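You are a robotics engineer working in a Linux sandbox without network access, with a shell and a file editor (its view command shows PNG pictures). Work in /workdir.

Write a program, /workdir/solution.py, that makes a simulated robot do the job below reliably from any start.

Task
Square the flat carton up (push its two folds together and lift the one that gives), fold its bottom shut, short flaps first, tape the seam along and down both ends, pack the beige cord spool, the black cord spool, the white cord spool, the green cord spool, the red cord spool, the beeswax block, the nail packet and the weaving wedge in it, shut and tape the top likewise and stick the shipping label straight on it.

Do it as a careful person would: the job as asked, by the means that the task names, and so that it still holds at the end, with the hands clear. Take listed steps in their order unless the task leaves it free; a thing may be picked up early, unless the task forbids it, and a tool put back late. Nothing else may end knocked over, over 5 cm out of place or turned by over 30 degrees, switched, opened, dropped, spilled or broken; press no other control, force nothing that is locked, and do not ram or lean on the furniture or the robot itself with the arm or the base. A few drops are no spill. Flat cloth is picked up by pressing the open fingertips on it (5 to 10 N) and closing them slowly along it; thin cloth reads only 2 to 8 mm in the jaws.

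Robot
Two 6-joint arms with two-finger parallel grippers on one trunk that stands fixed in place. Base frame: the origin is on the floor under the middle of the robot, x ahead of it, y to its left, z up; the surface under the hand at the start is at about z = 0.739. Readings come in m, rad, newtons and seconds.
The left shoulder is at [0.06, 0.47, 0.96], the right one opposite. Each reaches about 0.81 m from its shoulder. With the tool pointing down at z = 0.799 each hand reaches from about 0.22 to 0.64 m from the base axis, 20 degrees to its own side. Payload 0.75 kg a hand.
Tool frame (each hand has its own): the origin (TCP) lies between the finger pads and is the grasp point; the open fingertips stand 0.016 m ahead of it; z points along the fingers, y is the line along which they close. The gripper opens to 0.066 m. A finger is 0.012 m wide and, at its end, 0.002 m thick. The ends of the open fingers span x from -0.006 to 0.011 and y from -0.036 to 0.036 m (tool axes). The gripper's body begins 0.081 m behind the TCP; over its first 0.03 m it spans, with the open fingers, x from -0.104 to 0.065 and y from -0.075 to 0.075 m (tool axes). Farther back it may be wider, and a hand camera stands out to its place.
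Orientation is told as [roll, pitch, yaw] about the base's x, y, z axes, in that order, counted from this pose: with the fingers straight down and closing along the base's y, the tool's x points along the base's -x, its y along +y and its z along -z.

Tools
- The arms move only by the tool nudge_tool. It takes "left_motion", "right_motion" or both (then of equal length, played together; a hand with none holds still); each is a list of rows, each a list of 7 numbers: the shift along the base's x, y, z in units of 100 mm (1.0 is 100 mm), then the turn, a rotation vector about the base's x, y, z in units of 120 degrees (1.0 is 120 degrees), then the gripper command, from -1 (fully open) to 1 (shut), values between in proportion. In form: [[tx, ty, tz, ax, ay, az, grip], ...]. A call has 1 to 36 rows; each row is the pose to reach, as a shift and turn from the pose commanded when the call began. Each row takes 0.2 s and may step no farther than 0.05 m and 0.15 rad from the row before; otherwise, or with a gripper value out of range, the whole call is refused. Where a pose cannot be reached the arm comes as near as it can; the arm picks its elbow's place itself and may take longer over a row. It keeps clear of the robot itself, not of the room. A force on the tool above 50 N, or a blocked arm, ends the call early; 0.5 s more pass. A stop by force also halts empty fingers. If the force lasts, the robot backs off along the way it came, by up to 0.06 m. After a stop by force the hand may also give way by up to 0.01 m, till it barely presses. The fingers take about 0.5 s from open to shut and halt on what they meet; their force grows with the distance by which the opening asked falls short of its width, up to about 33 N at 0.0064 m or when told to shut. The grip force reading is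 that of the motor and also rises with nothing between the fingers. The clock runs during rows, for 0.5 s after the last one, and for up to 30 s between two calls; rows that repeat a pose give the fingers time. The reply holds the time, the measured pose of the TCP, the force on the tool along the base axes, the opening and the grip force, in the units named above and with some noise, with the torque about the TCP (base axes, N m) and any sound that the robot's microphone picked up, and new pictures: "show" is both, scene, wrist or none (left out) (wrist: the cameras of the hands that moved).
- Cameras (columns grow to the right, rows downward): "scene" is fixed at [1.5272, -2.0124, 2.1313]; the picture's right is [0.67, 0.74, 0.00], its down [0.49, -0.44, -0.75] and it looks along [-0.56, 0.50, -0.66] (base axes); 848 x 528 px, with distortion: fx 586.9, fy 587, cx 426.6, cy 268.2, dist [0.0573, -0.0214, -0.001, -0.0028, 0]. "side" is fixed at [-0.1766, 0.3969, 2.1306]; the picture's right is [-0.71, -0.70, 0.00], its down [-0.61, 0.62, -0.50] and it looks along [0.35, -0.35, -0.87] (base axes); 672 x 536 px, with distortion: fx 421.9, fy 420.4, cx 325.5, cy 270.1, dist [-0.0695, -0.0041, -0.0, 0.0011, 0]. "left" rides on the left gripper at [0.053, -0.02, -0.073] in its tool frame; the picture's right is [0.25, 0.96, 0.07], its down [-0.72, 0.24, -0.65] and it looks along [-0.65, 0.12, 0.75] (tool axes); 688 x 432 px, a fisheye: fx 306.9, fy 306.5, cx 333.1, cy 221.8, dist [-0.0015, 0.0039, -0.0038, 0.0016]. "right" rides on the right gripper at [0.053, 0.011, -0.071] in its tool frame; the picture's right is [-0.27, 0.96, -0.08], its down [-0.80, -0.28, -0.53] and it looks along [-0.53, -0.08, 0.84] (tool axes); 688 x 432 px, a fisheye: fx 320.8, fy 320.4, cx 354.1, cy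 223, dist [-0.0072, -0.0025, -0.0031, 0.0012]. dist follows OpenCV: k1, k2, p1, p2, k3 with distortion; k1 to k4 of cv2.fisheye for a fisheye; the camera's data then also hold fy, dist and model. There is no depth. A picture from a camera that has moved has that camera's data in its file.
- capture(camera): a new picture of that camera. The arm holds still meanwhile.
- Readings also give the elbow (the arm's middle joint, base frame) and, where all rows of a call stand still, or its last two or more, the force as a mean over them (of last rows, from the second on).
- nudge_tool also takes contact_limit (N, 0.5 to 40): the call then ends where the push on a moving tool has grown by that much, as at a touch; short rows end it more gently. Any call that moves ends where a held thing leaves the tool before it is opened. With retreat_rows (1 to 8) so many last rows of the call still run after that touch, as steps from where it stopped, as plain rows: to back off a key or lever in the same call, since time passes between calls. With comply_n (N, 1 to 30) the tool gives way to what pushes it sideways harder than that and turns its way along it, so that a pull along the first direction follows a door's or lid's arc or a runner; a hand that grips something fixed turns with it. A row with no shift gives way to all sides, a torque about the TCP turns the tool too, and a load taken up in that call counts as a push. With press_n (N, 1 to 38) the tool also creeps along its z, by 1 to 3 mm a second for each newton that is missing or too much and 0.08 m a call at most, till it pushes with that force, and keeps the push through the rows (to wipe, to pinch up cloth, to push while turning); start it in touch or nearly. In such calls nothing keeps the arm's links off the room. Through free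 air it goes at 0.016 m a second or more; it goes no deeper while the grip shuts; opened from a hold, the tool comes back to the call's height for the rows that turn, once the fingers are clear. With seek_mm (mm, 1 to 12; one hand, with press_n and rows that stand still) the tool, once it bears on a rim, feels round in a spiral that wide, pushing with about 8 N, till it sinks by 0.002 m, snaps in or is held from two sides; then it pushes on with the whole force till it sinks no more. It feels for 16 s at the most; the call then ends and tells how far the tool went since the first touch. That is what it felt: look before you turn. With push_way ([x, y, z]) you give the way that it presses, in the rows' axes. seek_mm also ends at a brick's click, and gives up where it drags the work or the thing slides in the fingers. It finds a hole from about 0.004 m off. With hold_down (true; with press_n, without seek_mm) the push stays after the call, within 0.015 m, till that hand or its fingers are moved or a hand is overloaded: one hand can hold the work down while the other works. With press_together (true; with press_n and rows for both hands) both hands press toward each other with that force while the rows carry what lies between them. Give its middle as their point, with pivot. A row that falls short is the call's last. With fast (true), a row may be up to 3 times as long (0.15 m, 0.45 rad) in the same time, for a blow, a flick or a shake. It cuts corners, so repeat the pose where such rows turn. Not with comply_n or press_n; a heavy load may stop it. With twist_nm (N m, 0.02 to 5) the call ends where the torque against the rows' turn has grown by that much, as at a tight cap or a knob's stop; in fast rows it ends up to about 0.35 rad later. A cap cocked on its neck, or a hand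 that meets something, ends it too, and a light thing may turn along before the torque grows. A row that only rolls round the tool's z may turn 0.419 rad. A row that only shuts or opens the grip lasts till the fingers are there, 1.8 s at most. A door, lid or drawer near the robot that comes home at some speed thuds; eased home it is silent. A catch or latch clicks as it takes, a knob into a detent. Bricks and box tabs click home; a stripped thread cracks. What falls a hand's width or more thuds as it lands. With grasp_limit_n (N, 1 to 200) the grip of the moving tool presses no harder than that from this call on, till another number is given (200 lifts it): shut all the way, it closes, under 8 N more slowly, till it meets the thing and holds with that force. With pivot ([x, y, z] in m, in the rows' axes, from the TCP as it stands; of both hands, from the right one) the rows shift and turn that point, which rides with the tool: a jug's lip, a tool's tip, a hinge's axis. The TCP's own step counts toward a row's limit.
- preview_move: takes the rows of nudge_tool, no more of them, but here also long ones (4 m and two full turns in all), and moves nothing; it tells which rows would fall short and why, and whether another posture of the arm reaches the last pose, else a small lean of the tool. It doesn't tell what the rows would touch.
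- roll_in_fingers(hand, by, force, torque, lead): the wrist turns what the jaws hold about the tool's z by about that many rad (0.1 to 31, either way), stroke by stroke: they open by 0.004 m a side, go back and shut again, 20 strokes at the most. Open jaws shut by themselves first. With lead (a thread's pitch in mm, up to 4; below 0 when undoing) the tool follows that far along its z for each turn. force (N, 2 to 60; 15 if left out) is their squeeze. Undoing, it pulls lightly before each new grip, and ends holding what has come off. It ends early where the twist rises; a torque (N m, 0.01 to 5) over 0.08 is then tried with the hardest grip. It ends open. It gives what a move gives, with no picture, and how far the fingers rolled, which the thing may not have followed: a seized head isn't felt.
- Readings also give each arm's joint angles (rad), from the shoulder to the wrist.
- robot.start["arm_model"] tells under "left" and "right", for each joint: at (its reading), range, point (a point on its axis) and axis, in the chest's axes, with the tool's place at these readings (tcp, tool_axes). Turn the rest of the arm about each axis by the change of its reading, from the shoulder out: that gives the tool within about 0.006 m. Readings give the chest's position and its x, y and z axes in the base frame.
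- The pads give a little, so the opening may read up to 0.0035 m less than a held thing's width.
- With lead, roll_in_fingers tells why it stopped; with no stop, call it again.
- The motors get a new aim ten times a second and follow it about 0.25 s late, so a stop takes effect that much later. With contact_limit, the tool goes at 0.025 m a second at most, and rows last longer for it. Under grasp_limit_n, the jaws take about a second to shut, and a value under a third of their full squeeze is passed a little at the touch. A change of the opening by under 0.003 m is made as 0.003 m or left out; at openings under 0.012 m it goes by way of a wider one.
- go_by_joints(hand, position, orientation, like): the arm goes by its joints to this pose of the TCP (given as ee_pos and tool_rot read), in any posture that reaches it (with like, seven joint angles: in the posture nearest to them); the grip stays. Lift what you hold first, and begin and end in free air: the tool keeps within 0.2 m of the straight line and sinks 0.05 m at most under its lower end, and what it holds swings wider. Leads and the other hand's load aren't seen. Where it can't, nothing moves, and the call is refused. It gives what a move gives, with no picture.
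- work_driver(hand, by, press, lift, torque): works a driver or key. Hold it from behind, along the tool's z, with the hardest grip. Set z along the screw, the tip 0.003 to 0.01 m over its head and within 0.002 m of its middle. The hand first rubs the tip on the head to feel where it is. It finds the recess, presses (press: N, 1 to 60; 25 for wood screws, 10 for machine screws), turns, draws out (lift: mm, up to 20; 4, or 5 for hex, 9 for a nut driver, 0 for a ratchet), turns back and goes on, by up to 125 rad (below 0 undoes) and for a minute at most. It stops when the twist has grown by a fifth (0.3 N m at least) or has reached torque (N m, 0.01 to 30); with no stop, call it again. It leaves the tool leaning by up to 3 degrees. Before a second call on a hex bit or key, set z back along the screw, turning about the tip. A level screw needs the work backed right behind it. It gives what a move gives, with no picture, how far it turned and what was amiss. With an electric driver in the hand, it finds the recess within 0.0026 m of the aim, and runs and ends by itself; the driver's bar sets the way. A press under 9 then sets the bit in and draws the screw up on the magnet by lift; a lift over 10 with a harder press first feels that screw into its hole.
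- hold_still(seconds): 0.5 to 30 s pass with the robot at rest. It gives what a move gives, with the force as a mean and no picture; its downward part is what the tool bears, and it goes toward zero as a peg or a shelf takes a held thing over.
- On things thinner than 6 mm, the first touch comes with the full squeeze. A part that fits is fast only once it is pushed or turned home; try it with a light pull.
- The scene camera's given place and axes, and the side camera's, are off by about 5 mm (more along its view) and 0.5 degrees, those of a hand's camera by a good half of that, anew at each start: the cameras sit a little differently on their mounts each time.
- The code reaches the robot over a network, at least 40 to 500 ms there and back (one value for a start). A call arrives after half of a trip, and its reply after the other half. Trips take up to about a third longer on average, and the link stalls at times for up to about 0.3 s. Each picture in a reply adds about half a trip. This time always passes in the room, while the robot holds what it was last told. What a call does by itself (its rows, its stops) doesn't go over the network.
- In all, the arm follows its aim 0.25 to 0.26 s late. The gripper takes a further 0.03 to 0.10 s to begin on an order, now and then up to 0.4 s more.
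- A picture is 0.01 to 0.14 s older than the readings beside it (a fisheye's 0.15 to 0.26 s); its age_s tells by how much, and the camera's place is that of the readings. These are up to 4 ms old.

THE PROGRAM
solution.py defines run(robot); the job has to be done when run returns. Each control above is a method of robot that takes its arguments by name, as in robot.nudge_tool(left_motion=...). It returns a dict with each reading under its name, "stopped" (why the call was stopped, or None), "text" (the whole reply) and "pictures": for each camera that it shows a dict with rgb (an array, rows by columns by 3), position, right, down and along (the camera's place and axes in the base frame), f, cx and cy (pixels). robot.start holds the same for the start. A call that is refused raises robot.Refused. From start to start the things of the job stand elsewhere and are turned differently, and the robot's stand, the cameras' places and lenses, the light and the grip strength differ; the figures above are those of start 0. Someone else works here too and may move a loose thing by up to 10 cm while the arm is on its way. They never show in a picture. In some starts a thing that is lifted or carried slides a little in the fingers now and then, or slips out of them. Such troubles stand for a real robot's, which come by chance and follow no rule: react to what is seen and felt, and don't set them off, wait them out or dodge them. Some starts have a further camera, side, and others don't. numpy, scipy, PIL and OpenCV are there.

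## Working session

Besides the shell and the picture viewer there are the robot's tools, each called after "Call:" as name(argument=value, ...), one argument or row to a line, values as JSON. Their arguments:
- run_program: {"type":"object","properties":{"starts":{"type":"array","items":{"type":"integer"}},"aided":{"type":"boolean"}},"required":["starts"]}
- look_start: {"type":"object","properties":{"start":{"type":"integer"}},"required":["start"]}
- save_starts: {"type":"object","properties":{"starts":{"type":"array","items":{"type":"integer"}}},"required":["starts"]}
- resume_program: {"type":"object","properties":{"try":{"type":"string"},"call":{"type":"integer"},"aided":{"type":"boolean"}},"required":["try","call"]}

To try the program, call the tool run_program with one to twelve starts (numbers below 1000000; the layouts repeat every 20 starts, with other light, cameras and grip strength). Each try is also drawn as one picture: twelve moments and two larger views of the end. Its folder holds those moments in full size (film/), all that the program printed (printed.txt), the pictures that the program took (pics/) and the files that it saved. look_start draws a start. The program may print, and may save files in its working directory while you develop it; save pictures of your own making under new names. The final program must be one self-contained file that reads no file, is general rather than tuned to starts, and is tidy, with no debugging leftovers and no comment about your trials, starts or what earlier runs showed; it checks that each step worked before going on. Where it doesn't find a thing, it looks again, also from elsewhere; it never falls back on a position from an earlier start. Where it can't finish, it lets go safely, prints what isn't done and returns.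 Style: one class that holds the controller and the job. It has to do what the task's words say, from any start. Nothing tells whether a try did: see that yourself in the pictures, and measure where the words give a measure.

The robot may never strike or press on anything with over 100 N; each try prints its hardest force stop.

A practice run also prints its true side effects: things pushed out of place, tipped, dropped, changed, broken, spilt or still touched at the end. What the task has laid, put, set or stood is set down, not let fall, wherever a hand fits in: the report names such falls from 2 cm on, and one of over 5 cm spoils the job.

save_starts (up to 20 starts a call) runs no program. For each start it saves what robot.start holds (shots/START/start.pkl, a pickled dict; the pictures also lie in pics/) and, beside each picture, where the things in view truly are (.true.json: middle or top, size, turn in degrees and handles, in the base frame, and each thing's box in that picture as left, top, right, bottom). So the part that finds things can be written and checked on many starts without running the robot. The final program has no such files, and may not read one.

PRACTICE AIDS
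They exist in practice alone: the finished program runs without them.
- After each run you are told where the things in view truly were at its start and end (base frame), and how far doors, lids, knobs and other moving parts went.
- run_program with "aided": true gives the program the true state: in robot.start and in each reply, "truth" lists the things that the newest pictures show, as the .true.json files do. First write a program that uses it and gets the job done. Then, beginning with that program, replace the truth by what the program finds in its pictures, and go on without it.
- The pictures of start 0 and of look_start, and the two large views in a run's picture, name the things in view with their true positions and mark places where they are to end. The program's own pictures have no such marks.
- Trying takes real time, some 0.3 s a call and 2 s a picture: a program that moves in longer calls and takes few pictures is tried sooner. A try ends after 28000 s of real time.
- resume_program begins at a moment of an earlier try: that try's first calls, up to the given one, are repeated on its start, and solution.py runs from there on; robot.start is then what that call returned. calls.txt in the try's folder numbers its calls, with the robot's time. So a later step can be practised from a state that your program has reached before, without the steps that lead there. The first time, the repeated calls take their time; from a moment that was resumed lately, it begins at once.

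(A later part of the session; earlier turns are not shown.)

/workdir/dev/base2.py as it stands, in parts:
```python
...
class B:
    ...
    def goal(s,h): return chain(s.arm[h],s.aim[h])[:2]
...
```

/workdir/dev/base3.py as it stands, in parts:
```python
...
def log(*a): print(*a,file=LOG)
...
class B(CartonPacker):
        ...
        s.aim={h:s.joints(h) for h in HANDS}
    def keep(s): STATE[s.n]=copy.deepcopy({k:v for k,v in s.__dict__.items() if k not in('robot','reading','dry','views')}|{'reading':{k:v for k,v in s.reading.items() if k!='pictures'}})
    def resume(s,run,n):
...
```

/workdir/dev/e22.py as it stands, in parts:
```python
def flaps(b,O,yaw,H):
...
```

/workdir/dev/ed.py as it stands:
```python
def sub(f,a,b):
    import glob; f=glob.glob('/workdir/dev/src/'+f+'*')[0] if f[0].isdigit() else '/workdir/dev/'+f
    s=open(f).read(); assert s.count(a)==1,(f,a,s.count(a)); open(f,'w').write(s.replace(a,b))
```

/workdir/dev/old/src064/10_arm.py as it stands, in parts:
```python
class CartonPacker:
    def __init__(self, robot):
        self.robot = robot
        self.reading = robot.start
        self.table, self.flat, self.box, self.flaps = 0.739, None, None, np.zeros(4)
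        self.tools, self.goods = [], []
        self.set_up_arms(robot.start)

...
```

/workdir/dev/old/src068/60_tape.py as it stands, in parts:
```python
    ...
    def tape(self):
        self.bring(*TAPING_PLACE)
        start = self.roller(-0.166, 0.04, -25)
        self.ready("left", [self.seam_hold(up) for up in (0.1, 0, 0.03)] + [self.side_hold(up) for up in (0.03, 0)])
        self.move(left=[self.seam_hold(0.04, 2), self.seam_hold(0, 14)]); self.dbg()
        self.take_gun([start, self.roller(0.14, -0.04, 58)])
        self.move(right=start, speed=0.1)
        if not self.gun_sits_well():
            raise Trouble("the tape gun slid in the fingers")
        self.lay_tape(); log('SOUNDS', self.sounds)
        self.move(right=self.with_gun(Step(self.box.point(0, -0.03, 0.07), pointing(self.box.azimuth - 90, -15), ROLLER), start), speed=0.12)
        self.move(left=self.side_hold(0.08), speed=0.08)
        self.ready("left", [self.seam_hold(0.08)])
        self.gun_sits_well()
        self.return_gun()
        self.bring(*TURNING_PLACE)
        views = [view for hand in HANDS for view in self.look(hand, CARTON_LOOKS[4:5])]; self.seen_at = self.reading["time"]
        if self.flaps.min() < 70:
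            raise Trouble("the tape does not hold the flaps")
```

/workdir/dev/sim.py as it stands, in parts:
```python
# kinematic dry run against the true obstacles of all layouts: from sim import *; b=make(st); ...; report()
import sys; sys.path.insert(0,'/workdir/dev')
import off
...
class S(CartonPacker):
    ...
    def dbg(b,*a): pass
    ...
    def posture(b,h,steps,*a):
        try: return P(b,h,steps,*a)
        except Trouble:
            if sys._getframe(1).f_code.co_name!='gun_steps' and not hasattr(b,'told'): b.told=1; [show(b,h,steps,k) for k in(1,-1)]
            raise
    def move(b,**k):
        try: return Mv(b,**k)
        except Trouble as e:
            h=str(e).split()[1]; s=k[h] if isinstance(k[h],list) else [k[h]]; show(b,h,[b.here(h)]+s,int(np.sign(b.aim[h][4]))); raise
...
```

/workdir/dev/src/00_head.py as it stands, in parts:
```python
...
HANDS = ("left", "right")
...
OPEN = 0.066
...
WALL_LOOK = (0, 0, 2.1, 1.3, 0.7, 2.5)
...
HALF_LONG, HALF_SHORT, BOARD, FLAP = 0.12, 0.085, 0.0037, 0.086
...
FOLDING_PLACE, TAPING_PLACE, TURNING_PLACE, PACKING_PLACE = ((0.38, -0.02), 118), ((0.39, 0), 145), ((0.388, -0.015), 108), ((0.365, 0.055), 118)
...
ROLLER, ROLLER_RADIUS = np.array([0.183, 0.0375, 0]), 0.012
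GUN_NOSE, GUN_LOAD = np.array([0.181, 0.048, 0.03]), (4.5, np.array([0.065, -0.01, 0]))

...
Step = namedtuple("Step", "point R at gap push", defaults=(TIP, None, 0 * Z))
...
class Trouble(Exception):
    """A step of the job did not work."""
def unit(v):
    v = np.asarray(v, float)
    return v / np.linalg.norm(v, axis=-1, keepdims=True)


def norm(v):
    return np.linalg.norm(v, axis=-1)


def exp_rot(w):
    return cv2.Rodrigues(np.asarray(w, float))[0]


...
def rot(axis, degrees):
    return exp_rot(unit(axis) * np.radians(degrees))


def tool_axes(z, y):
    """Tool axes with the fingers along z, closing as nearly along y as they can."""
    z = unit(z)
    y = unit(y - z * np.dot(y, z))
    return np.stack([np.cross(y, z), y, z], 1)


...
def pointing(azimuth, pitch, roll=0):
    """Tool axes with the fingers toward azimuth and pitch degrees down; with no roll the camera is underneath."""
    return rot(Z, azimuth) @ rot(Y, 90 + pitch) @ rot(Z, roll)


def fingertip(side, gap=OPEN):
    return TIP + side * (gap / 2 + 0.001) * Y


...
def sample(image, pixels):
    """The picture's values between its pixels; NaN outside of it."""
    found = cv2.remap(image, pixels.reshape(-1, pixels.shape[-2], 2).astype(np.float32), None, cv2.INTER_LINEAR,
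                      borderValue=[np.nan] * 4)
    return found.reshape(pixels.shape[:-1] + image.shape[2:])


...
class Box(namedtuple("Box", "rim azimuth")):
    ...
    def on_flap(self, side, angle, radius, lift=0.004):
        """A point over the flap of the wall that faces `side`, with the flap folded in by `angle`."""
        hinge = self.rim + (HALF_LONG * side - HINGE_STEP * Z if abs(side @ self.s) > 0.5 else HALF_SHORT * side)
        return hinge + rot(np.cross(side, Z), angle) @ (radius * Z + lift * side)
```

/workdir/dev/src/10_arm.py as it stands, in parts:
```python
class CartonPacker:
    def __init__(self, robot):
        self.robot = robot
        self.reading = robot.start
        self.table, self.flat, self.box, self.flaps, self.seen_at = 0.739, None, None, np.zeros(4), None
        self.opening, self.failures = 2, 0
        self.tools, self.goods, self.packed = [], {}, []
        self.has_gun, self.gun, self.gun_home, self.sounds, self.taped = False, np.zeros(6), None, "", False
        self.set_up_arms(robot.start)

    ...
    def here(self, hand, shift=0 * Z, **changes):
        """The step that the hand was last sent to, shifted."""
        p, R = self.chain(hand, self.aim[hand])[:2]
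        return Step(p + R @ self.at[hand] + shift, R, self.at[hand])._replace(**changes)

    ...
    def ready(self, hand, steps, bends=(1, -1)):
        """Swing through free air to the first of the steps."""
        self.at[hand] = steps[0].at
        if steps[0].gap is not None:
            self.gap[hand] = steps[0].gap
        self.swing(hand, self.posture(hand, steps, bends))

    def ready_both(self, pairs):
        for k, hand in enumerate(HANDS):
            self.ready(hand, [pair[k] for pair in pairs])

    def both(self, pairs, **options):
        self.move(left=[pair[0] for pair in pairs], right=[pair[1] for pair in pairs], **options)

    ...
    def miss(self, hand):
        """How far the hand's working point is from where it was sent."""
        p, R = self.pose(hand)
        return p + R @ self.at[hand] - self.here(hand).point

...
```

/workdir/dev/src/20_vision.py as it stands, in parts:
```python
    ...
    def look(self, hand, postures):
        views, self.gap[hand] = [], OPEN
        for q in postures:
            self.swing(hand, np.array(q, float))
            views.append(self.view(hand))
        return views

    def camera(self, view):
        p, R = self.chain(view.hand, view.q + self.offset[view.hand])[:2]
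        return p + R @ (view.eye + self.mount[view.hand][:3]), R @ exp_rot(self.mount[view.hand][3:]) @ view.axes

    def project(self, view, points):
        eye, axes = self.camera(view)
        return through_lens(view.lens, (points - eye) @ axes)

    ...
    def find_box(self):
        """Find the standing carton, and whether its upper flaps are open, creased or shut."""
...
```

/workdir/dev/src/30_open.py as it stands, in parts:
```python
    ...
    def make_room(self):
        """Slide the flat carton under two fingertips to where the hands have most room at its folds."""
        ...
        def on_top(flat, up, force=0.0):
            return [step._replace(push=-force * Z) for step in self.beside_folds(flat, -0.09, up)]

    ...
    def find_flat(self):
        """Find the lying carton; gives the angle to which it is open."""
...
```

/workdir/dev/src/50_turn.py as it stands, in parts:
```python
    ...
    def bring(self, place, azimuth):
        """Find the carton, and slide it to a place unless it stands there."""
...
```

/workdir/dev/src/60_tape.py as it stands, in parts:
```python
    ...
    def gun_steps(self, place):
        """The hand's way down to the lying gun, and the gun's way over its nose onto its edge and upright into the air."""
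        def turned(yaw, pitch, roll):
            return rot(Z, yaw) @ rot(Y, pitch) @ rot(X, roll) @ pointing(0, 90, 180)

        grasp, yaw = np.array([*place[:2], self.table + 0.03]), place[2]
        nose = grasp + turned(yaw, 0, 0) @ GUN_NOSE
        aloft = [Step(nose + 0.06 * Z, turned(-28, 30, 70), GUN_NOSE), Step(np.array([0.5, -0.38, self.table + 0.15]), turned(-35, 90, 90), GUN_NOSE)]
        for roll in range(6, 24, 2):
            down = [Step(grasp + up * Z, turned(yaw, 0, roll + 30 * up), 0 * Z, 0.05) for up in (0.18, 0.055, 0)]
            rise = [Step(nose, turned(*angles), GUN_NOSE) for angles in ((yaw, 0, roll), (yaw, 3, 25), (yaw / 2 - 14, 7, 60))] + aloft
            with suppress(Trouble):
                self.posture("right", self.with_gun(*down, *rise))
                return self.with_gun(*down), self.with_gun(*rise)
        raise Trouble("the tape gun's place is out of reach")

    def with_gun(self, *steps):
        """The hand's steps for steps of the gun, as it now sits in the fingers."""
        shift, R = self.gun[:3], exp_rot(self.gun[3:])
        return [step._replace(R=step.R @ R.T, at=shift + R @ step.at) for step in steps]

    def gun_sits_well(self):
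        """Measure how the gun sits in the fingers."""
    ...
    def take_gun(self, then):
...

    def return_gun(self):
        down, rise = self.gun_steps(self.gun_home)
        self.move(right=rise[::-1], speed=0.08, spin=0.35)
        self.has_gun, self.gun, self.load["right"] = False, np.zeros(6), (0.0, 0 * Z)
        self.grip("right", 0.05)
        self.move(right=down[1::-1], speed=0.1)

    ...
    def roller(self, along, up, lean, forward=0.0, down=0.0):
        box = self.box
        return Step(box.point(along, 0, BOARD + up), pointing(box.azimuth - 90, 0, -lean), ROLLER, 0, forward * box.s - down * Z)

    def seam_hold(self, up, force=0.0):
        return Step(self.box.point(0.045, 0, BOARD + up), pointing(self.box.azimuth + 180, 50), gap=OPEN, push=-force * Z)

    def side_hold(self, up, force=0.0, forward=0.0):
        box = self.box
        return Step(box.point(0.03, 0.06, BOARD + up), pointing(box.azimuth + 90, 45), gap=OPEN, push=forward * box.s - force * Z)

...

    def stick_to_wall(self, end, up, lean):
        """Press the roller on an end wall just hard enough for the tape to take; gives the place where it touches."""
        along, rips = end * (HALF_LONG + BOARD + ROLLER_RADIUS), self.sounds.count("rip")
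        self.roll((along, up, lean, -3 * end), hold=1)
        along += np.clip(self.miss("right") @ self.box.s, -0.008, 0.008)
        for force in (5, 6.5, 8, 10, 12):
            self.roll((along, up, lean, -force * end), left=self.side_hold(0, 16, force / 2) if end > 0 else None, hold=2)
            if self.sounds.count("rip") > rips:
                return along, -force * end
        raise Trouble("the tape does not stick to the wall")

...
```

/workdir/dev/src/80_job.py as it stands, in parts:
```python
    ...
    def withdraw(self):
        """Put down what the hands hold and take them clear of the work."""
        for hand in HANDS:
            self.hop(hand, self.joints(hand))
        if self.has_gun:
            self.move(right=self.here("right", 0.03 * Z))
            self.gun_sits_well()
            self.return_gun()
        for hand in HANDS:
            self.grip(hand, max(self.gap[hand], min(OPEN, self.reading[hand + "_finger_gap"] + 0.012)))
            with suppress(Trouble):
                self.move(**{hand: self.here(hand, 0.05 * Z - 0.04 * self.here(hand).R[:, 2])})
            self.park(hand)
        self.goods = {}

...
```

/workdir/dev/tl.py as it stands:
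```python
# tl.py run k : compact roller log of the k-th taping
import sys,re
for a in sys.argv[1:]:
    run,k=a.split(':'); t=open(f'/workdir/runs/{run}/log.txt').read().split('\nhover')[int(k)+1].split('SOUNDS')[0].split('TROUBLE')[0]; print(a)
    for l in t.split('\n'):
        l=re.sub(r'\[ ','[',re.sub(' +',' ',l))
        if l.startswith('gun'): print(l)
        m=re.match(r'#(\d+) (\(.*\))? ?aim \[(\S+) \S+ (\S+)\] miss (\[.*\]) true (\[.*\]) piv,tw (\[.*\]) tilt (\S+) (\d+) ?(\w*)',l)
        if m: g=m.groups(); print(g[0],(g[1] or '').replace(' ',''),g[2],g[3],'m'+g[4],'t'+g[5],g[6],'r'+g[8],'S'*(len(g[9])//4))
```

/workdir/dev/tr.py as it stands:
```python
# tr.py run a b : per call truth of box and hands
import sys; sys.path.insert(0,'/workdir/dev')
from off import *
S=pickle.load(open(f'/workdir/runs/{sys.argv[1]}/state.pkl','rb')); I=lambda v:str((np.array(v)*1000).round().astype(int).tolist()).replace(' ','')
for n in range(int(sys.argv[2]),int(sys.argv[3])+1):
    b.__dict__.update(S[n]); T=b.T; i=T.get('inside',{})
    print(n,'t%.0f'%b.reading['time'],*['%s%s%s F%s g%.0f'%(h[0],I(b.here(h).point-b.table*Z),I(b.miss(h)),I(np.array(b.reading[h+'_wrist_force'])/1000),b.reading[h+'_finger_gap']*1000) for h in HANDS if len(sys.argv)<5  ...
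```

View /tmp/m.png

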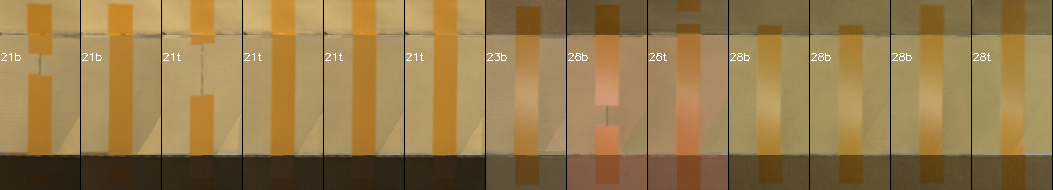

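```bash
cd /workdir && cat > /tmp/ts.py <<'E'
import sys,re,glob,subprocess
for d in sorted(sum([glob.glob('/workdir/runs/'+a) for a in sys.argv[1:]],[])):
    run=d.split('/')[-1]; n=open(d+'/log.txt').read().count('\nhover')
    for k in range(n):
        o=subprocess.run(['python3','dev/tl.py',f'{run}:{k}'],capture_output=True,text=True).stdout.split('\n')
        f=[l for l in o if re.match(r'\d+ \(-38,[\d.]+\) \S+ -36',l)]; t=[l for l in o if '(14,0,7)' in l]; w=[l for l in o if re.match(r'\d+ \(58,-[\d.]+\) ',l)]; s=[l for l in o if re.match(r'\d+ \([234]\d,-[\d.]+\) ',l)]
        g=lambda L:(lambda m:m.group(1)+m.group(2)+m.group(3)+m.group(4))(re.match(r'\d+ (\S+) .* (m\[.*\]) (t\[.*?\]) (\[.*\])',L[-1])) if L else '-'
        print(run[9:],k,o[1][4:].replace('.',''),g(f),g(t)[8:],g(w),g(s)[:4])
E
python3 /tmp/ts.py '068*' '069*'
```

```text
11 0 [4 2 -1] [-2 -4 1] 065 (-38,6.5)m[2 1 -9]t[-138 8 -51][-4 -3] m[5 -2 -8]t[-107 10 11][-6 -1] (58,-8)m[-6 2 -6]t[136 11 -17][-7 2] (48,
11 1 [-1 1 -1] [-3 -4 1] 064 (-38,6.5)m[2 -2 -10]t[-137 6 -50][-5 -3] m[5 -1 -7]t[-104 10 10][-7 -1] (58,-8)m[-7 2 -10]t[135 12 -24][-7 2] (48,
2 0 [1 2 -3] [-3 -3 1] 072 (-38,6.5)m[1 0 -10]t[-138 9 -50][-4 -3] m[2 -4 -7]t[-104 4 12][-4 0] (58,-6.5)m[0 0 -7]t[137 10 -16][-4 0] (43,
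2 1 [3 2 -3] [-1 -8 1] 064 (-38,5)m[0 3 1]t[-138 2 -37][-7 -2] m[1 -5 -8]t[-107 -3 10][-8 -1] (58,-6.5)m[-3 0 -12]t[137 5 -20][-8 0] (43,
7 0 [3 1 2] [-2 -3 -1] 071 (-38,5)m[0 0 -9]t[-138 8 -45][-3 -1] m[3 -2 -8]t[-105 5 11][-4 -2] (58,-6.5)m[0 3 -11]t[136 13 -22][-4 -1] (43,
7 1 [-2 1 2] [-5 -0 -0] 067 (-38,6.5)m[4 1 -9]t[-138 23 -50][-4 -3] m[2 -2 -7]t[-102 13 11][-2 -1] (58,-5)m[0 2 -10]t[135 12 -20][-3 -1] (43,
20 0 [2 2 -0] [-2 -4 0] 074 (-38,12)m[61 7 -3]t[-145 6 -43][-4 -1]  - -
20 1 [6 1 2] [-0 -5 1] 053 (-38,12)m[59 8 -3]t[-142 10 -41][-7 -1]  - -
20 2 [0 2 0] [-2 -3 1] 07 (-38,12)m[60 9 -2]t[-141 8 -40][-3 -1]  - -
20 3 [4 2 1] [0 -6 0] 058 (-38,12)m[59 10 -2]t[-142 2 -41][-5 -1]  - -
21 0 [0 -0 1] [-2 -3 -0] 08 (-38,6.5)m[4 0 -9]t[-138 16 -50][-6 -3] m[6 -1 -3]t[-100 13 12][-6 0] (58,-8)m[-8 2 -11]t[134 13 -32][-6 3] (48,
21 1 [1 -0 2] [-1 -4 -0] 077 (-38,6.5)m[3 0 -10]t[-140 15 -50][-6 -3] m[4 -1 -5]t[-100 13 12][-7 0] (58,-6.5)m[-3 1 -9]t[134 9 -25][-7 1] (43,
21 2 [1 -0 2] [-2 -4 -0] 08 (-38,6.5)m[2 -1 -10]t[-139 8 -52][-6 -3] m[-20 -9 -13]t[-133 3 3][-8 -2] (58,-5)m[4 1 -8]t[136 10 -34][-8 4] (48,
21 3 [2 -1 -1] [1 -3 -0] 078 (-38,6.5)m[2 -1 -11]t[-139 14 -52][-6 -4] m[7 -2 -5]t[-94 9 10][-6 0] (58,-6.5)m[-4 0 -10]t[134 6 -28][-6 1] (43,
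21 4 [1 -1 1] [-1 -4 -0] 079 (-38,5)m[0 -1 -9]t[-138 7 -46][-5 -2] m[6 -2 -5]t[-99 4 10][-6 -1] (58,-6.5)m[-4 0 -10]t[135 2 -27][-5 1] (48,
21 5 [2 -0 1] [-1 -4 -0] 079 (-38,6.5)m[1 -1 -9]t[-138 10 -50][-6 -3] m[7 -3 -6]t[-98 14 10][-8 0] (58,-5)m[-1 1 -11]t[134 13 -24][-8 0] (43,
23 0 [-3 -1 1] [-6 -0 -0] 047 (-38,5)m[0 0 -8]t[-139 12 -53][-2 -3] m[-23 -10 -20]t[-138 2 -9][-2 -3] (58,-12)m[-40 5 16]t[6 45 11][-10 -5] -
23 1 [-1 0 3] [-2 -2 -0] 064 (-38,6.5)m[1 1 -10]t[-139 9 -52][-2 -2] m[6 -1 -2]t[-102 4 10][-1 -1] (58,-6.5)m[0 0 -8]t[135 4 -24][-1 -1] (43,
23 2 [-4 -2 2] [-7 -0 -0] 05 (-38,6.5)m[1 0 -9]t[-140 10 -53][-2 -2] m[-12 -10 -20]t[-139 18 -8][-9 -7] (58,-12)m[-23 10 37]t[72 -43 33][-23 -1] -
26 0 [6 1 7] [-1 -9 2] 063 (-38,6.5)m[2 0 -11]t[-137 4 -54][-9 -2] m[0 -2 -8]t[-112 7 10][-10 0] (58,-10)m[-16 4 -4]t[136 6 -28][-7 7] (48,
26 1 [0 1 1] [-3 -3 1] 066 (-38,6.5)m[1 0 -9]t[-139 8 -50][-6 -3] m[4 -2 -7]t[-104 6 9][-5 0] (58,-8)m[-9 2 -10]t[136 9 -28][-4 4] (48,
28 0 [-0 1 2] [-1 -5 -0] 068 (-38,6.5)m[1 0 -9]t[-138 4 -52][-5 -3] m[5 -1 -5]t[-103 7 10][-7 -1] (58,-5)m[0 1 -10]t[137 9 -22][-6 0] (43,
28 1 [1 2 1] [-1 -5 0] 068 (-38,6.5)m[2 -1 -9]t[-137 4 -51][-6 -3] m[3 -3 -5]t[-101 8 11][-8 -1] (58,-5)m[-2 1 -9]t[137 7 -21][-6 1] (43,
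28 2 [1 1 1] [-1 -5 0] 069 (-38,6.5)m[2 0 -12]t[-138 7 -52][-6 -3] m[4 -3 -7]t[-99 10 10][-8 0] (58,-10)m[-18 3 -11]t[134 11 -37][-6 7] (48,
28 3 [-0 1 1] [-1 -5 0] 073 (-38,6.5)m[1 -1 -10]t[-138 2 -52][-5 -3] m[6 -3 -7]t[-101 1 8][-6 0] (58,-10)m[-18 3 -10]t[136 5 -40][-4 8] (48,
```

```bash
cd /workdir && cat > /tmp/e.py <<'E'
import sys; sys.path.insert(0,'/workdir/dev')
from ed import sub
s=open('dev/src/60_tape.py').read()
a=s.index('    def stick_to_wall'); 
s=s[:a]+'''    def stick_to_wall(self, end, heights, lean):
        """Press the roller on an end wall at each height till the tape is heard to take; gives where it touches the wall."""
        wall = end * (HALF_LONG + BOARD + ROLLER_RADIUS)
        for before, up in zip(heights[:1] + heights, heights):
            rips = self.sounds.count("rip")
            self.roll((wall, before, lean), (wall, up, lean), (wall, up, lean, -3 * end), hold=1)
            wall += np.clip(self.miss("right") @ self.box.s, -0.008, 0.008)
            for force in (5, 6.5, 8, 10, 12):
                self.roll((wall, up, lean, -force * end), left=self.side_hold(0, 16, force / 2) if end > 0 else None, hold=2)
                if self.sounds.count("rip") > rips:
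                    break
            else:
                raise Trouble("the tape does not stick to the wall")
        return wall

    def lay_tape(self):
        """Up the near wall, along the seam and down the far wall, where the gun is tipped onto its blade."""
        top, self.sounds = ROLLER_RADIUS, ""
        self.roll((-0.156, -0.036, -40), speed=0.06)
        self.stick_to_wall(-1, [-0.035, -0.001], -40)
        self.roll((-0.144, -0.001, -40), (-0.144, 0.028, -25), (-0.1, 0.028, 14), speed=0.05)
        self.roll((-0.1, top, 14), (-0.1, top, 14, 0, 7), hold=1)
        top += np.clip(self.miss("right")[2], -0.008, 0.004)
        self.roll((-0.1, top, 14, 1, 10), (-0.05, top, 14, 2, 10))
        if abs(self.miss("right") @ self.box.s) > 0.025:
            raise Trouble("the roller is caught")
        self.move(left=[self.seam_hold(0.03), self.side_hold(0.03), self.side_hold(0, 16)], speed=0.08); self.dbg()
        self.roll((0.03, top, 16, 2, 10))
        self.roll((0.111, top, 20, 1, 10), hold=1)
        self.roll((0.113, top + 0.006, 24), (0.146, top + 0.006, 66), (0.146, -0.007, 66), speed=0.05)
        wall = self.stick_to_wall(1, [-0.007, -0.038], 66)
        whole, self.sounds = "snap" not in self.sounds, ""; log('WHOLE', whole)
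        for lean in range(53, 20, -5):
            self.roll((wall, -0.04, lean, -5), spin=0.2)
            if "snap" in self.sounds:
                break
        self.roll((wall + 0.004, -0.04, 45), (0.16, -0.03, 45), left=self.side_hold(0, 8), speed=0.08)
        return whole and "snap" in self.sounds

    def lift_gun(self):
        """Take the roller off the carton and back to where the seam begins."""
        along, _, up = (self.here("right").point - self.box.rim) @ rot(Z, self.box.azimuth)
        beside = 0.012 * np.sign(along) * self.box.s
        steps = [self.here("right", beside + 0.01 * Z), self.here("right", beside + (0.06 - up) * Z)]
        if along > 0:
            steps += self.with_gun(self.roller(along, 0.06, 25), Step(self.box.point(0, -0.03, 0.07), pointing(self.box.azimuth - 90, -15), ROLLER))
        self.move(right=steps + [self.roller(*TAPE_START)], speed=0.1)
        self.taping = False

    def tape_seam(self):
        self.bring(*TAPING_PLACE)
        self.ready("left", [self.seam_hold(up) for up in (0.1, 0, 0.03)] + [self.side_hold(up) for up in (0.03, 0)])
        self.move(left=[self.seam_hold(0.04, 2), self.seam_hold(0, 14)]); self.dbg()
        self.take_gun([self.roller(*TAPE_START), self.roller(0.14, -0.04, 66)])
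        self.move(right=self.roller(*TAPE_START), speed=0.1)
        if not self.gun_sits_well():
            raise Trouble("the tape gun slid in the fingers")
        self.taping = True
        self.taped = self.lay_tape(); log('SOUNDS', self.sounds)
        self.lift_gun()
        self.move(left=self.side_hold(0.08), speed=0.08)
        self.ready("left", [self.seam_hold(0.08)])
        self.return_gun()

    def shows_tape(self, views):
        """Whether the tape's colour is seen all along the seam and down both end walls."""
        box, ends = self.box, HALF_LONG + BOARD
        places = [(box.point(along, 0, BOARD), Z) for along in np.linspace(-0.11, 0.11, 12)]
        places += [(box.point(end * ends, 0, -down), end * box.s) for end in (1, -1) for down in (0.015, 0.03)]
        contrasts = []
        for point, normal in places:
            stripes = point + np.add.outer([-0.055, 0, 0.055], np.linspace(-0.012, 0.012, 9))[..., None] * box.n
            hues = [np.median(np.log(sample(view.colour, self.project(view, stripes)) + 2) @ [1, 0, -1], 1)
                    for view in views if unit(self.camera(view)[0] - point) @ normal > 0.25]
            contrasts.append(np.fmax.reduce([np.nan] + [hue[1] - np.fmin(hue[0], hue[2]) for hue in hues]))
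        log('tape', (np.array(contrasts) * 100).round().tolist())
        return not np.any(np.array(contrasts) < 0.15)

    def tape(self):
        if not self.taped:
            self.tape_seam()
        if self.taped:
            self.bring(*TURNING_PLACE)
            views = self.box_views + [view for hand in HANDS for view in self.look(hand, [WALL_LOOK])]
            self.taped, self.seen_at = False, self.reading["time"]
            if self.flaps.min() > 70 and self.shows_tape(views):
                return
        raise Trouble("the tape does not run along the seam and down both ends")
'''
open('dev/src/60_tape.py','w').write(s)
sub('60','''                self.posture("right", self.with_gun(*down, *rise))
                return self.with_gun(*down), self.with_gun(*rise)
''','''                self.posture("right", down + rise)
                return down, rise
''')
sub('60','''        aloft = [Step(nose + 0.06 * Z, turned(-28, 30, 70), GUN_NOSE), Step(np.array([0.5, -0.38, self.table + 0.15]), turned(-35, 90, 90), GUN_NOSE)]
        for roll in range(6, 24, 2):
            down = [Step(grasp + up * Z, turned(yaw, 0, roll + 30 * up), 0 * Z, 0.05) for up in (0.18, 0.055, 0)]
            rise = [Step(nose, turned(*angles), GUN_NOSE) for angles in ((yaw, 0, roll), (yaw, 3, 25), (yaw / 2 - 14, 7, 60))] + aloft
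''','''        shift = self.gun[:3]
        noses = [shift + exp_rot(share * self.gun[3:]) @ GUN_NOSE for share in (0, 0.6, 1)]
        aloft = [Step(nose + 0.06 * Z, turned(-28, 30, 70), noses[2]), Step(np.array([0.5, -0.38, self.table + 0.15]), turned(-35, 90, 90), noses[0])]
        for roll in range(6, 24, 2):
            down = [Step(grasp + up * Z, turned(yaw, 0, roll + 30 * up), shift, 0.05) for up in (0.18, 0.055, 0)]
            rise = [Step(nose, turned(*angles), at) for angles, at in zip(((yaw, 0, roll), (yaw, 3, 25), (yaw / 2 - 14, 7, 60)), noses)] + aloft
''')
sub('60','''    def return_gun(self):
''','''    def return_gun(self):
        self.gun_sits_well()
''')
sub('80','''        if self.has_gun:
            self.move(right=self.here("right", 0.03 * Z))
            self.gun_sits_well()
            self.return_gun()
''','''        if self.taping:
            self.lift_gun()
        if self.has_gun:
            self.return_gun()
''')
sub('10','self.has_gun, self.gun, self.gun_home, self.sounds, self.taped = False, np.zeros(6), None, "", False','''self.has_gun, self.gun, self.gun_home = False, np.zeros(6), None
        self.taping, self.taped, self.sounds = False, False, ""''')
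sub('10','self.table, self.flat, self.box, self.flaps, self.seen_at = 0.739, None, None, np.zeros(4), None','''self.table, self.flat, self.box, self.flaps = 0.739, None, None, np.zeros(4)
        self.box_views, self.seen_at = [], None''')
sub('20','''        self.seen_at = self.reading["time"]''','''        self.box_views, self.seen_at = views, self.reading["time"]''')
sub('00','''GUN_NOSE, GUN_LOAD =''','''TAPE_START = (-0.166, 0.04, -25)
GUN_NOSE, GUN_LOAD =''')
E
python3 /tmp/e.py; cat dev/off.py dev/vv.py dev/sim.py dev/fuzz.py dev/dry3.py
```

```text
# offline helper: from off import *
import sys,os,pickle,glob
os.makedirs('/tmp/dry_start0',exist_ok=True); os.chdir('/tmp/dry_start0')
exec(''.join(open(f).read() for f in sorted(glob.glob('/workdir/dev/src/[0-8]*.py'))))
np.set_printoptions(precision=3,suppress=True,linewidth=200)
class _R: start=pickle.load(open('/workdir/shots/0/start.pkl','rb'))
b=CartonPacker(_R()); b.table=.739
import types; sys.modules['cp']=_m=types.ModuleType('cp'); log=lambda *a:0
for _c in (Thing,Box,Step): _c.__module__='cp'; setattr(_m,_c.__name__,_c)
# offline views: from vv import *; b,V,T=load('063_start0')
import sys,time,json; sys.path.insert(0,'/workdir/dev')
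import os; os.path.exists("/tmp/m.png") and os.remove("/tmp/m.png")
from off import *
def load(run,cal=True):
    st=int(run.split('start')[1]); L=pickle.load(open(f'/workdir/runs/{run}/log.pkl','rb'))[0]
    class R: start=pickle.load(open(f'/workdir/shots/{st%20}/start.pkl','rb'))
    b=CartonPacker(R()); b.st=st; V=[]; T={}; b.TT=[]
    for c,o,r in L:
        b.reading=o; b.robot.hold_still=lambda seconds:o; b.robot.capture=lambda camera:r; V.append(b.view(c) if c in HANDS else None); t={t['name']:t for t in r.get('truth') or []}; T.update(t); b.TT.append(t)
    b.rgb=[r['pictures'][c]['rgb'] for c,o,r in L]
    if cal:
        if run<'064': C=pickle.load(open('/workdir/dev/calib2.pkl','rb'))[st]
        else: S=pickle.load(open(f'/workdir/runs/{run}/state.pkl','rb')); C=S[max(S)]
        b.offset,b.mount,b.table=C['offset'],C['mount'],C['table']
    return b,V,T
def show(b,V,idx,P=None,cols=4,sc=.5,crop=None):
    I=[]
    for i in idx:
        im=b.rgb[i][...,::-1].copy(); im[np.isnan(V[i].colour[...,0]),0]|=96
        if crop is not None:
            c=b.project(V[i],np.array(crop[0])); M=np.array([[sc,0,crop[1]/2-sc*c[0]],[0,sc,crop[1]/2-sc*c[1]]]); im=cv2.warpAffine(im,M,(crop[1],crop[1]),flags=cv2.INTER_CUBIC)
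        else: M=np.array([[sc,0,0],[0,sc,0]]); im=cv2.resize(im,None,fx=sc,fy=sc,interpolation=cv2.INTER_AREA)
        if P is not None:
            for u,v in (b.project(V[i],P).reshape(-1,2)*sc+M[:,2]).round().astype(int):
                if 0<=u<im.shape[1] and 0<=v<im.shape[0]: im[v,u]=(0,255,0)
        cv2.putText(im,'%d:%d'%(b.st,i),(3,13),0,.45,(0,255,255),1); I.append(im)
    if cols: tile(I,cols)
    return I
def tile(I,cols):
    I=list(I)
    while len(I)%cols: I.append(I[0]*0)
    cv2.imwrite('/tmp/m.png',np.vstack([np.hstack(I[i:i+cols]) for i in range(0,len(I),cols)]))
STARTS=[0,1,2,3,4,6,7,8,11,12]
# kinematic dry run against the true obstacles of all layouts: from sim import *; b=make(st); ...; report()
import sys; sys.path.insert(0,'/workdir/dev')
import off
from off import *
O=pickle.load(open('/workdir/dev/obs.pkl','rb')); off.log=lambda *a:0; W={}
ALL=[Thing(*t)._replace(match=st) for st in O for t in O[st][1]]
class S(CartonPacker):
    def command(b,h,q):
        p,R=b.chain(h,q)[:2]; P=hand_points(Step(p,R,0*Z,b.gap[h])); f=sys._getframe()
        while f.f_code.co_name in('command','play','move','both','swing','ready','ready_both','look','grip','settle'): f=f.f_back
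        D=[('table',P[48:,2].min()-b.table,''),('platform',np.maximum(P[:,0]-.2,P[:,2]-.833).min(),'')]
        if P[:,2].min()<b.table+.09 and b.check: P=P[P[:,2]<b.table+.09]; D+=[(t.kind,clearance(P,[t._replace(foot=np.r_[t.foot[:2],b.table])]),t.match) for t in b.obs if norm(P-t.foot).min()<.13]
        if sys._getframe(2).f_code.co_name=='swing':
            A=hand_points(Step(p,R,0*Z,b.gap[h])); o=HANDS[h=='left']
            if b.box: D.append(('BOX',clearance(A,b.obstacles()[-1:]),''))
            D.append(('HAND',norm(A[::3,None]-hand_points(Step(*b.chain(o,b.aim[o])[:2],0*Z,b.gap[o]))[::2]).min()-.02,''))
        for n,d,st in D:
            k=(f.f_code.co_name,f.f_lineno-f.f_code.co_firstlineno,h[0],n)
            if d<b.margin and d<W.get(k,(1,))[0]: W[k]=(d,st)
        return super().command(h,q)
    def dbg(b,*a): pass
    troll=tgun=cap=say=inbox=tlabel=dbg
    def view(b,h,**k): return None
    def fit(b,v,f,s,g,*a): return np.array(g,float),1
    def grip(b,h,gap,*a,**k):
        f=sys._getframe(1); w=LOOKS[f.f_locals['good'].kind].width if 'good' in f.f_locals else .022
        super().grip(h,gap or w,*a,**k); return w
    def gun_sits_well(b): return True
    def tape_on_wall(b,h): return b.look(h,[WALL_LOOK])
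    def find_tools(b,v): return b.tools
    def spot(b,v,kind,a): return [min((t._replace(match=1) for t in b.goods.values()),key=lambda t:norm(t.foot[:2]-a.mean(1)))]
    def find_box(b): [b.look(h,BOX_LOOKS) for h in HANDS]
def make(st,all=False):
    class R:
        start=off._R.start
        def nudge_tool(s,**k):
            o=dict(b.reading); o['text']='heard: rip snap'; o['stopped']=None
            for h in HANDS: o[h+'_joint angles']=np.insert(b.aim[h],2,0)
            b.fast+=k.get('fast',0); b.t+=.7+.2*len(k.get('left_motion',k.get('right_motion',[])))+k.get('seconds',0)
            o['time']=b.t; return o
        hold_still=go_by_joints=nudge_tool
    b=S(R()); b.flat=O[st][0]; b.table=b.flat[2]; T=[Thing(*t)._replace(match=st) for t in O[st][1]]; b.obs=ALL if all else T; b.tools=[t for k in('label','handle','feeder','roll') for t in T if t.kind==k]; b.goods=dict(zip(SLOTS,[t._replace(match=1) for k in('spool','block','packet','wedge') for t in T if t.kind==k])); b.margin=.008; b.t=b.fast=0; b.check=True
    b.aim={h:np.array(PARK,float) for h in HANDS}; return b
def report():
    for k,v in W.items(): print(*k,'%d'%(v[0]*1000),'st',v[1],end=' | ')
    print(); W.clear()
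def show(b,h,steps,bend):
    r=b.range[h]; b.range[h]=r*0+[-9,9]; Q=[b.solve(h,s.point-s.R@s.at,s.R,bend) for s in steps]; b.range[h]=r
    print(h,bend,'off',b.offset[h][3:].round(2),*[q if q is None else '(%.1f %.1f %.1f)'%tuple(q[3:]) for q in Q])
def verbose():
    P=S.posture; Mv=S.move
    def posture(b,h,steps,*a):
        try: return P(b,h,steps,*a)
        except Trouble:
            if sys._getframe(1).f_code.co_name!='gun_steps' and not hasattr(b,'told'): b.told=1; [show(b,h,steps,k) for k in(1,-1)]
            raise
    def move(b,**k):
        try: return Mv(b,**k)
        except Trouble as e:
            h=str(e).split()[1]; s=k[h] if isinstance(k[h],list) else [k[h]]; show(b,h,[b.here(h)]+s,int(np.sign(b.aim[h][4]))); raise
    S.posture=posture; S.move=move
# fuzz.py n : kinematic feasibility of all steps under random offsets and places
import sys,traceback; sys.path.insert(0,'/workdir/dev')
from sim import *
import sim
S.command=CartonPacker.command
def swing(b,h,q,pace=1): b.play({h:[(q,b.gap[h],0*Z,b.at[h])]})
S.swing=swing
def find_box(b):
    [b.look(h,BOX_LOOKS) for h in HANDS]; k=1 if b.fresh else .35; b.fresh=False
    b.box=Box(b.box.rim+k*np.r_[rng.uniform(-.015,.015,2),0],b.box.azimuth+k*rng.uniform(-7,7)); b.seen_at=b.reading['time']; b.flaps=b.next_flaps*np.ones(4)
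S.find_box=find_box
def sits(b): b.gun=np.r_[rng.uniform(-.003,.008),0,rng.uniform(-.003,.01),rng.normal(0,.03),rng.uniform(-.16,.03),rng.normal(0,.03)]; return True
S.gun_sits_well=sits
verbose()
from collections import Counter; C=Counter()
for k in range(*map(int,sys.argv[1:])):
    rng=np.random.default_rng(k); st=[0,1,2,3,4,6,7,8,11,12][k%10]; b=make(st)
    b.offset={h:rng.normal(0,[.015,.008,.008,.05,.05,.05]) for h in HANDS}; b.joints=lambda h:b.aim[h]
    b.tools=[t._replace(foot=t.foot+np.r_[rng.normal(0,.008,2),0],azimuth=t.azimuth+rng.normal(0,3)) for t in b.tools]
    for name,step in b.steps()[1:]:
        b.fresh=True; b.next_flaps={'fold':np.array([86,46]*2),'tape':90,'stic':90}.get(name[:4],0)
        try: step()
        except Trouble as e:
            f=[f for f in traceback.extract_tb(e.__traceback__) if f.name not in('move','line','nearest','both','ready','ready_both','posture','roll')][-1]
            C[name[:12],f.name,f.lineno,str(e)[:32]]+=1; print(k,b.aim['right'][3:].round(1),end=' '); b.gun=np.zeros(6)
            if not b.box: break
print(); src=''.join(open(f).read() for f in sorted(glob.glob('/workdir/dev/src/[0-8]*.py'))).split('\n')
for k,v in C.most_common(): print(v,*k,'::',src[k[2]-1].strip()[:90])
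import sys,os,pickle
st=sys.argv[1] if len(sys.argv)>1 else '0'
os.makedirs(f'/tmp/dry_start{st}',exist_ok=True); os.chdir(f'/tmp/dry_start{st}')
G={}; exec(compile(open('/workdir/solution.py').read(),'solution.py','exec'),G); np=G['np']; BB=[]
class R:
    dry=True; start=pickle.load(open(f'/workdir/shots/{st}/start.pkl','rb'))
    def o(s,**k):
        b=BB[0]; o=dict(s.start); o['text']=''; o['stopped']=None; o.pop('truth',0)
        for h in('left','right'):
            o[h+'_joint angles']=np.insert(b.aim[h]-b.offset[h],2,0)
            if h+'_motion' in k:
                r=np.r_[np.zeros((1,7)),k[h+'_motion']]; Rs=[G['exp_rot'](x[3:6]*np.radians(120)) for x in r]
                assert np.linalg.norm(np.diff(r[:,:3],axis=0),axis=1).max()<.5 and max(np.linalg.norm(G['log_rot'](a@c.T)) for a,c in zip(Rs,Rs[1:]))<.15,'row too long'
        return o
    nudge_tool=go_by_joints=hold_still=o
sys.path.insert(0,'/workdir/dev'); from hull import hull
cmd=G['CartonPacker'].command; WARN={}
def command(b,h,q):
    p,R,P,_=b.chain(h,q); W=np.r_[p+hull(b.gap[h])@R.T,P[3:4]-[0,0,.03]]; t=getattr(b,'table',.739)
    for name,d in (('table',W[8:,2]-t),('platform',np.maximum(W[:,0]-.2,W[:,2]-.833)),('leaflet',np.maximum(.68-W[:,0],np.abs(W[:,1]-.12)-.3)),
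                   ('feeder',np.maximum(np.maximum(.43-W[:,0],W[:,1]+np.interp(W[:,0],[.45,.55],[.24,.17])),W[:,2]-t-.078)),('goods',np.maximum(np.maximum(np.interp(W[:,0],[.45,.6],[.245,.16])-W[:,1],.23-W[:,0]),W[:,2]-t-.047))):
        if d.min()<.012: k=(b.n+1,h,name); WARN[k]=min(WARN.get(k,1),d.min())
    return cmd(b,h,q)
G['CartonPacker'].command=command
e=G['exp']
def exp(b): BB.append(b); e(b)
G['exp']=exp; G['run'](R()); print('dry',open('log.txt').read().split('\n')[-2])
print(' '.join('#%d%s:%s%d'%(k[0],k[1][0],k[2],v*1000) for k,v in WARN.items()))
```

```bash
cd /workdir && sed -i "s/not in('robot','reading','dry','views')/not in('robot','reading','dry','views','box_views')/" dev/base3.py && python3 - <<'E'
import sys; sys.path.insert(0,'/workdir/dev')
from ed import sub
sub('tc.py','''rows=[]
''','''rows=[]
        b.box=box; import off; off.log=lambda t,c:print(run[9:],*[('%d'%x if x==x else '-') for x in c],end=' '); print(b.shows_tape(vs))
''')
E
python3 dev/tc.py '069*'
```

```text
21 106 100 100 98 99 99 98 99 61 1 97 98 105 101 -2 4 False
21 105 100 99 98 98 97 97 97 97 97 97 97 104 99 4 45 False
21 107 99 98 98 98 98 28 0 -1 0 15 97 82 78 12 8 False
21 106 99 97 99 96 97 98 96 96 96 96 99 81 78 10 8 False
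21 106 98 99 98 97 97 97 97 98 96 97 97 81 78 11 9 False
21 107 100 97 99 99 97 98 97 99 96 96 99 80 77 10 9 False
23 85 85 83 86 85 84 87 86 86 90 92 95 102 101 71 69 True
26 95 90 90 0 4 95 94 96 97 96 99 100 118 116 45 46 False
26 86 83 82 87 89 93 94 96 97 99 98 102 103 6 58 58 False
28 90 93 93 94 95 97 98 94 93 90 88 86 87 3 86 88 False
28 92 92 93 95 95 94 97 97 92 89 90 87 86 4 81 87 False
28 82 92 92 95 93 97 99 101 93 92 86 86 90 88 84 86 True
28 77 89 90 90 89 90 95 96 96 93 93 95 74 72 81 87 True
```

```bash
cd /workdir && python3 - <<'E'
import sys; sys.path.insert(0,'/workdir/dev')
from ed import sub
sub('60','''        """Whether the tape's colour is seen all along the seam and down both end walls."""
        box, ends = self.box, HALF_LONG + BOARD
''','''        """Whether the tape's colour shows all along the seam and down both end walls, wherever they are lit well enough."""
        box, ends = self.box, HALF_LONG + BOARD
''')
sub('60','''            hues = [np.median(np.log(sample(view.colour, self.project(view, stripes)) + 2) @ [1, 0, -1], 1)
                    for view in views if unit(self.camera(view)[0] - point) @ normal > 0.25]
''','''            colours = [np.median(sample(view.colour, self.project(view, stripes)), 1)
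                       for view in views if unit(self.camera(view)[0] - point) @ normal > 0.25]
            hues = [np.log(colour + 2) @ [1, 0, -1] for colour in colours if colour[1, 0] > 60]
''')
sub('60','np.array(contrasts) < 0.15','np.array(contrasts) < 0.2')
sub('tc.py','''b.box=box; import off;''','''print(np.nanmedian(sample(vs[5].colour,b.project(vs[5],np.array([[box.point(-.1237,c+d,-.025) for d in(-.01,0,.01)] for c in(-.055,0)]))),1).round().astype(int).tolist(),end=' '); b.box=box; import off;''')
E
python3 dev/tc.py '069*' | awk '{print $1,$2,$3,$4,$5,$6,$7,$(NF-2),$(NF-1),$NF}'
```

```text
[[45, 35, 21], [43, 33, 20]] 21 - - False
[[54, 42, 26], [57, 38, 17]] 21 - - True
[[50, 40, 25], [53, 40, 25]] 21 - - False
[[54, 42, 27], [58, 43, 27]] 21 - - True
[[51, 39, 25], [54, 39, 25]] 21 - - True
[[50, 39, 24], [53, 39, 25]] 21 - - True
[[95, 82, 58], [100, 69, 30]] 23 70 69 True
[[130, 93, 69], [138, 81, 46]] 26 45 47 False
[[120, 87, 66], [125, 72, 38]] 26 58 58 False
[[87, 73, 44], [94, 64, 19]] 28 86 89 False
[[93, 77, 47], [102, 72, 23]] 28 82 87 False
[[87, 73, 44], [92, 65, 19]] 28 84 89 True
[[95, 80, 50], [101, 70, 22]] 28 80 88 True
```

```bash
cd /workdir && cat > dev/src/40_flaps.py <<'E'
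    # ------------------------------------------------------------------ folding the flaps

    def fold(self):
        self.bring(*FOLDING_PLACE)
        self.fold_long_flaps(self.fold_short_flaps() if self.flaps[::2].min() < 75 else None)
        self.find_box()
        if np.any(self.flaps < [75, 38, 75, 38]):
            raise Trouble("the flaps do not stay folded")

    def fold_short_flaps(self):
        """Fold both short flaps together and hold them under the left hand; gives that hand's way out."""
        def plug(point):
            return Step(point, rot(s, 8) @ rot(n, -20) @ tool_axes(-Z, -s), fingertip(-1), OPEN)

        def backstop(point):
            return Step(point, rot(n, 33) @ tool_axes(-Z, s), fingertip(1), OPEN)

        def sweep(hand_at, side, angles, radii, force):
            return [hand_at(box.on_flap(side, angle, np.interp(angle, angles, radii)))
                    ._replace(push=-np.interp(angle, [0, 20, 70, 100], [0, force, force, 0]) * rot(np.cross(side, Z), angle) @ side)
                    for angle in range(0, 101, 10)]

        box, s, n = self.box, self.box.s, self.box.n
        left = [plug(box.on_flap(s, 0, 0.15, 0.044)), plug(box.on_flap(s, 0, 0.058, 0.024)),
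                *sweep(plug, s, [50, 100], [0.058, 0.07], 2), plug(box.point(0.016, 0.005, -0.032))]
        right = [backstop(box.on_flap(-s, 0, 0.125, 0.045)), backstop(box.on_flap(-s, 0, 0.06, 0.024)),
                 *sweep(backstop, -s, [30, 90], [0.06, 0.052], 3)]
        leave = [plug(box.point(*place)) for place in ((0.024, 0.008, -0.005), (0.032, 0.012, 0.055), (0.07, 0.03, 0.125))]
        away = [backstop(box.point(-0.1, 0, 0.025)), backstop(box.point(-0.14, 0, 0.13))]
        self.ready("left", left + leave)
        self.ready("right", right + away)
        self.move(left=left[1], right=right[1], speed=0.1)
        self.move(left=left[2:7], right=right[2:7], speed=0.04); self.dbg()
        self.move(left=left[7:], right=right[7:], speed=0.04); self.dbg()
        self.move(right=away, speed=0.1)
        self.find_box(["right"])
        if self.flaps[::2].min() < 70 or norm(self.box.rim - box.rim) > 0.03:
            self.move(left=leave, speed=0.06)
            raise Trouble("the short flaps are not held down")
        return leave

    def fold_long_flaps(self, leave):
        """Press the long flaps down by their edges, one after the other, for long enough to crease them."""
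        def near(angle, force=0.0, up=0.0, back=0.0):
            R = pointing(box.azimuth - 55, np.interp(angle, [0, 45, 90], [8, 20, 32]))
            return Step(box.on_flap(-box.n, angle, FLAP) - 0.075 * box.s + up * Z, R, np.array([0.0125, 0, back - 0.007]), 0, -force * Z)

        def far(angle, force=0.0, up=0.0):
            R = pointing(box.azimuth - 120, np.interp(angle, [0, 45, 90], [28, 24, 32]))
            return Step(box.on_flap(box.n, angle, FLAP) + 0.035 * box.s + up * Z, R, np.array([0.0135, 0, -0.01]), 0,
                        -force * (Z + 0.3 * (angle < 45) * box.n))

        def begin(edge, start, end):
            return [edge(start, up=0.04), edge(start, up=0.008)] + [edge(angle, 4) for angle in np.linspace(start, end, 6)]

        box, starts = self.box, np.where(self.flaps > 12, np.minimum(self.flaps, 50), 0)
        first = begin(near, starts[1], 42)
        rest = [near(angle, 4) for angle in (50, 60, 70, 80, 86)] + [near(86, 8)]
        release = [near(angle) for angle in (80, 65, 55)] + [near(55, 0, 0.01, 0.04), near(55, 0, 0.06, 0.08)]
        self.ready("right", first + rest + release)
        self.move(right=first[1:], speed=0.025); self.dbg()
        if leave:
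            self.move(left=leave, speed=0.06); self.dbg()
        self.move(right=rest, speed=0.04); self.dbg()
        self.robot.hold_still(seconds=5)

        first = begin(far, starts[3], 50)
        rest = [far(angle, 5) for angle in (60, 70, 80, 86)]
        back = [far(angle) for angle in (80, 70, 60, 52)] + [far(48, up=0.06)]
        self.ready("left", first + rest + back)
        self.move(left=first[1:], speed=0.04); self.dbg()
        self.move(right=release, speed=0.04); self.dbg()
        self.move(left=rest, speed=0.04); self.dbg()
        self.robot.hold_still(seconds=10); self.dbg()
        self.move(left=back, speed=0.04); self.dbg()

E
python3 - <<'E'
import sys; sys.path.insert(0,'/workdir/dev')
from ed import sub
sub('20','''    def find_box(self):
        """Find the standing carton, and whether its upper flaps are open, creased or shut."""
        views = [view for hand in HANDS for view''','''    def find_box(self, hands=HANDS):
        """Find the standing carton, and whether its upper flaps are open, creased or shut."""
        views = [view for hand in hands for view''')
sub('20','([0, 0], [86, 46], [90, 90])','([0, 0], [50, 0], [95, 0], [86, 46], [90, 90])')
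# square up
sub('30','''        slide = [on_top(flat, 0.006, 6) for flat in (self.flat, goal)] + [on_top(goal, 0.02)]
        self.ready_both(down + slide)
        self.both(down, speed=0.12)
        self.both(slide, speed=0.03); self.dbg()
        self.both([on_top(goal, 0.15)], speed=0.15)
        self.flat = goal
''','''        slide = [on_top(flat, 0.006, force) for flat in (self.flat, goal)] + [on_top(goal, 0.02)]
        self.ready_both(down + slide)
        self.both(down, speed=0.12)
        self.both(slide, speed=0.03); self.dbg()
        self.both([on_top(goal, 0.15)], speed=0.15)
        self.flat = goal
        self.find_flat()
        return norm(self.flat[:2] - goal[:2]) < 0.02 and abs(self.flat[3] - goal[3]) < 5
''')
sub('30','def make_room(self):','def make_room(self, force):')
E
grep -n "def square_up" -A22 dev/src/30_open.py | head -5; python3 dev/tr.py 069_start24 92 96; python3 dev/tr.py 069_start24 154 156;  python3 dev/tr.py 069_start20 114 116; grep -c . runs/069_start24/calls.txt; grep -E "^ *(94|95|155|156)\b" runs/069_start24/calls.txt | cut -c1-200
```

```text
90:    def square_up(self):
91-        if self.box:
92-            return
93-        if not self.failures or self.find_flat() < 5:
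94-            self.make_room()
92 t234 l[473,105,103][-1,-1,0] F[-7,4,0] g0 r[387,-465,325][0,0,0] F[3,1,0] g66 [417,87,819] -108.0 0 lW=2
93 t237 l[473,105,103][-1,-1,0] F[-7,5,0] g0 r[402,-118,103][0,2,-1] F[-4,-4,2] g0 [417,87,819] -108.0 0 bW=178 lW=2 rW=2
94 t240 l[473,105,23][-1,-2,-1] F[-1,0,2] g0 r[402,-118,23][3,1,-3] F[1,0,2] g0 [417,87,819] -108.0 0 bW=178 lW=2 rW=2
95 t244 l[400,117,23][-1,0,-4] F[5,-3,-5] g0 r[400,-117,23][3,-2,-1] F[6,4,-5] g0 [401,88,819] -102.0 0 bW=178 lW=2 rW=2
96 t246 l[400,117,153][1,0,-2] F[0,0,-3] g0 r[400,-117,153][1,-2,-1] F[0,0,-4] g0 [401,88,819] -102.0 0 bW=178 lW=2 rW=2
154 t402 l[441,180,6][3,-1,0] F[-4,10,1] g0 r[402,-208,88][1,2,3] F[-1,-7,-1] g0 [379,62,819] -96.0 0 bW=149 lW=31 rW=31
155 t407 l[390,82,10][2,0,0] F[-4,5,2] g0 r[390,-160,173][2,-2,2] F[-3,-6,-1] g0 [339,-44,823] -91.0 1 bW=89 lW=91 rW=91
156 t414 l[390,7,182][-1,-2,-2] F[1,-1,-3] g0 r[390,-160,173][0,1,1] F[0,0,2] g0 [339,-81,819] -92.0 0 bW=142 lW=38
114 t280 l[401,181,3][3,-1,2] F[-4,10,2] g0 r[401,-208,89][2,1,1] F[0,-8,-2] g0 [360,61,829] -90.0 1 bW=149 lW=31 rW=31
115 t285 l[390,82,7][3,-1,1] F[-4,4,2] g0 r[390,-160,174][1,-1,2] F[-3,-5,-1] g0 [348,-41,832] -90.0 2 bW=88 lW=92 rW=92
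116 t292 l[390,7,182][2,4,-7] F[0,3,-6] g0 r[390,-160,173][2,-1,1] F[2,-2,6] g0 [349,-133,887] -90.0 46 bW=45 lW=135 rW=135
253
94 239.6 s nudge_tool
95 244.4 s nudge_tool
155 407.4 s nudge_tool
156 413.8 s nudge_tool
```

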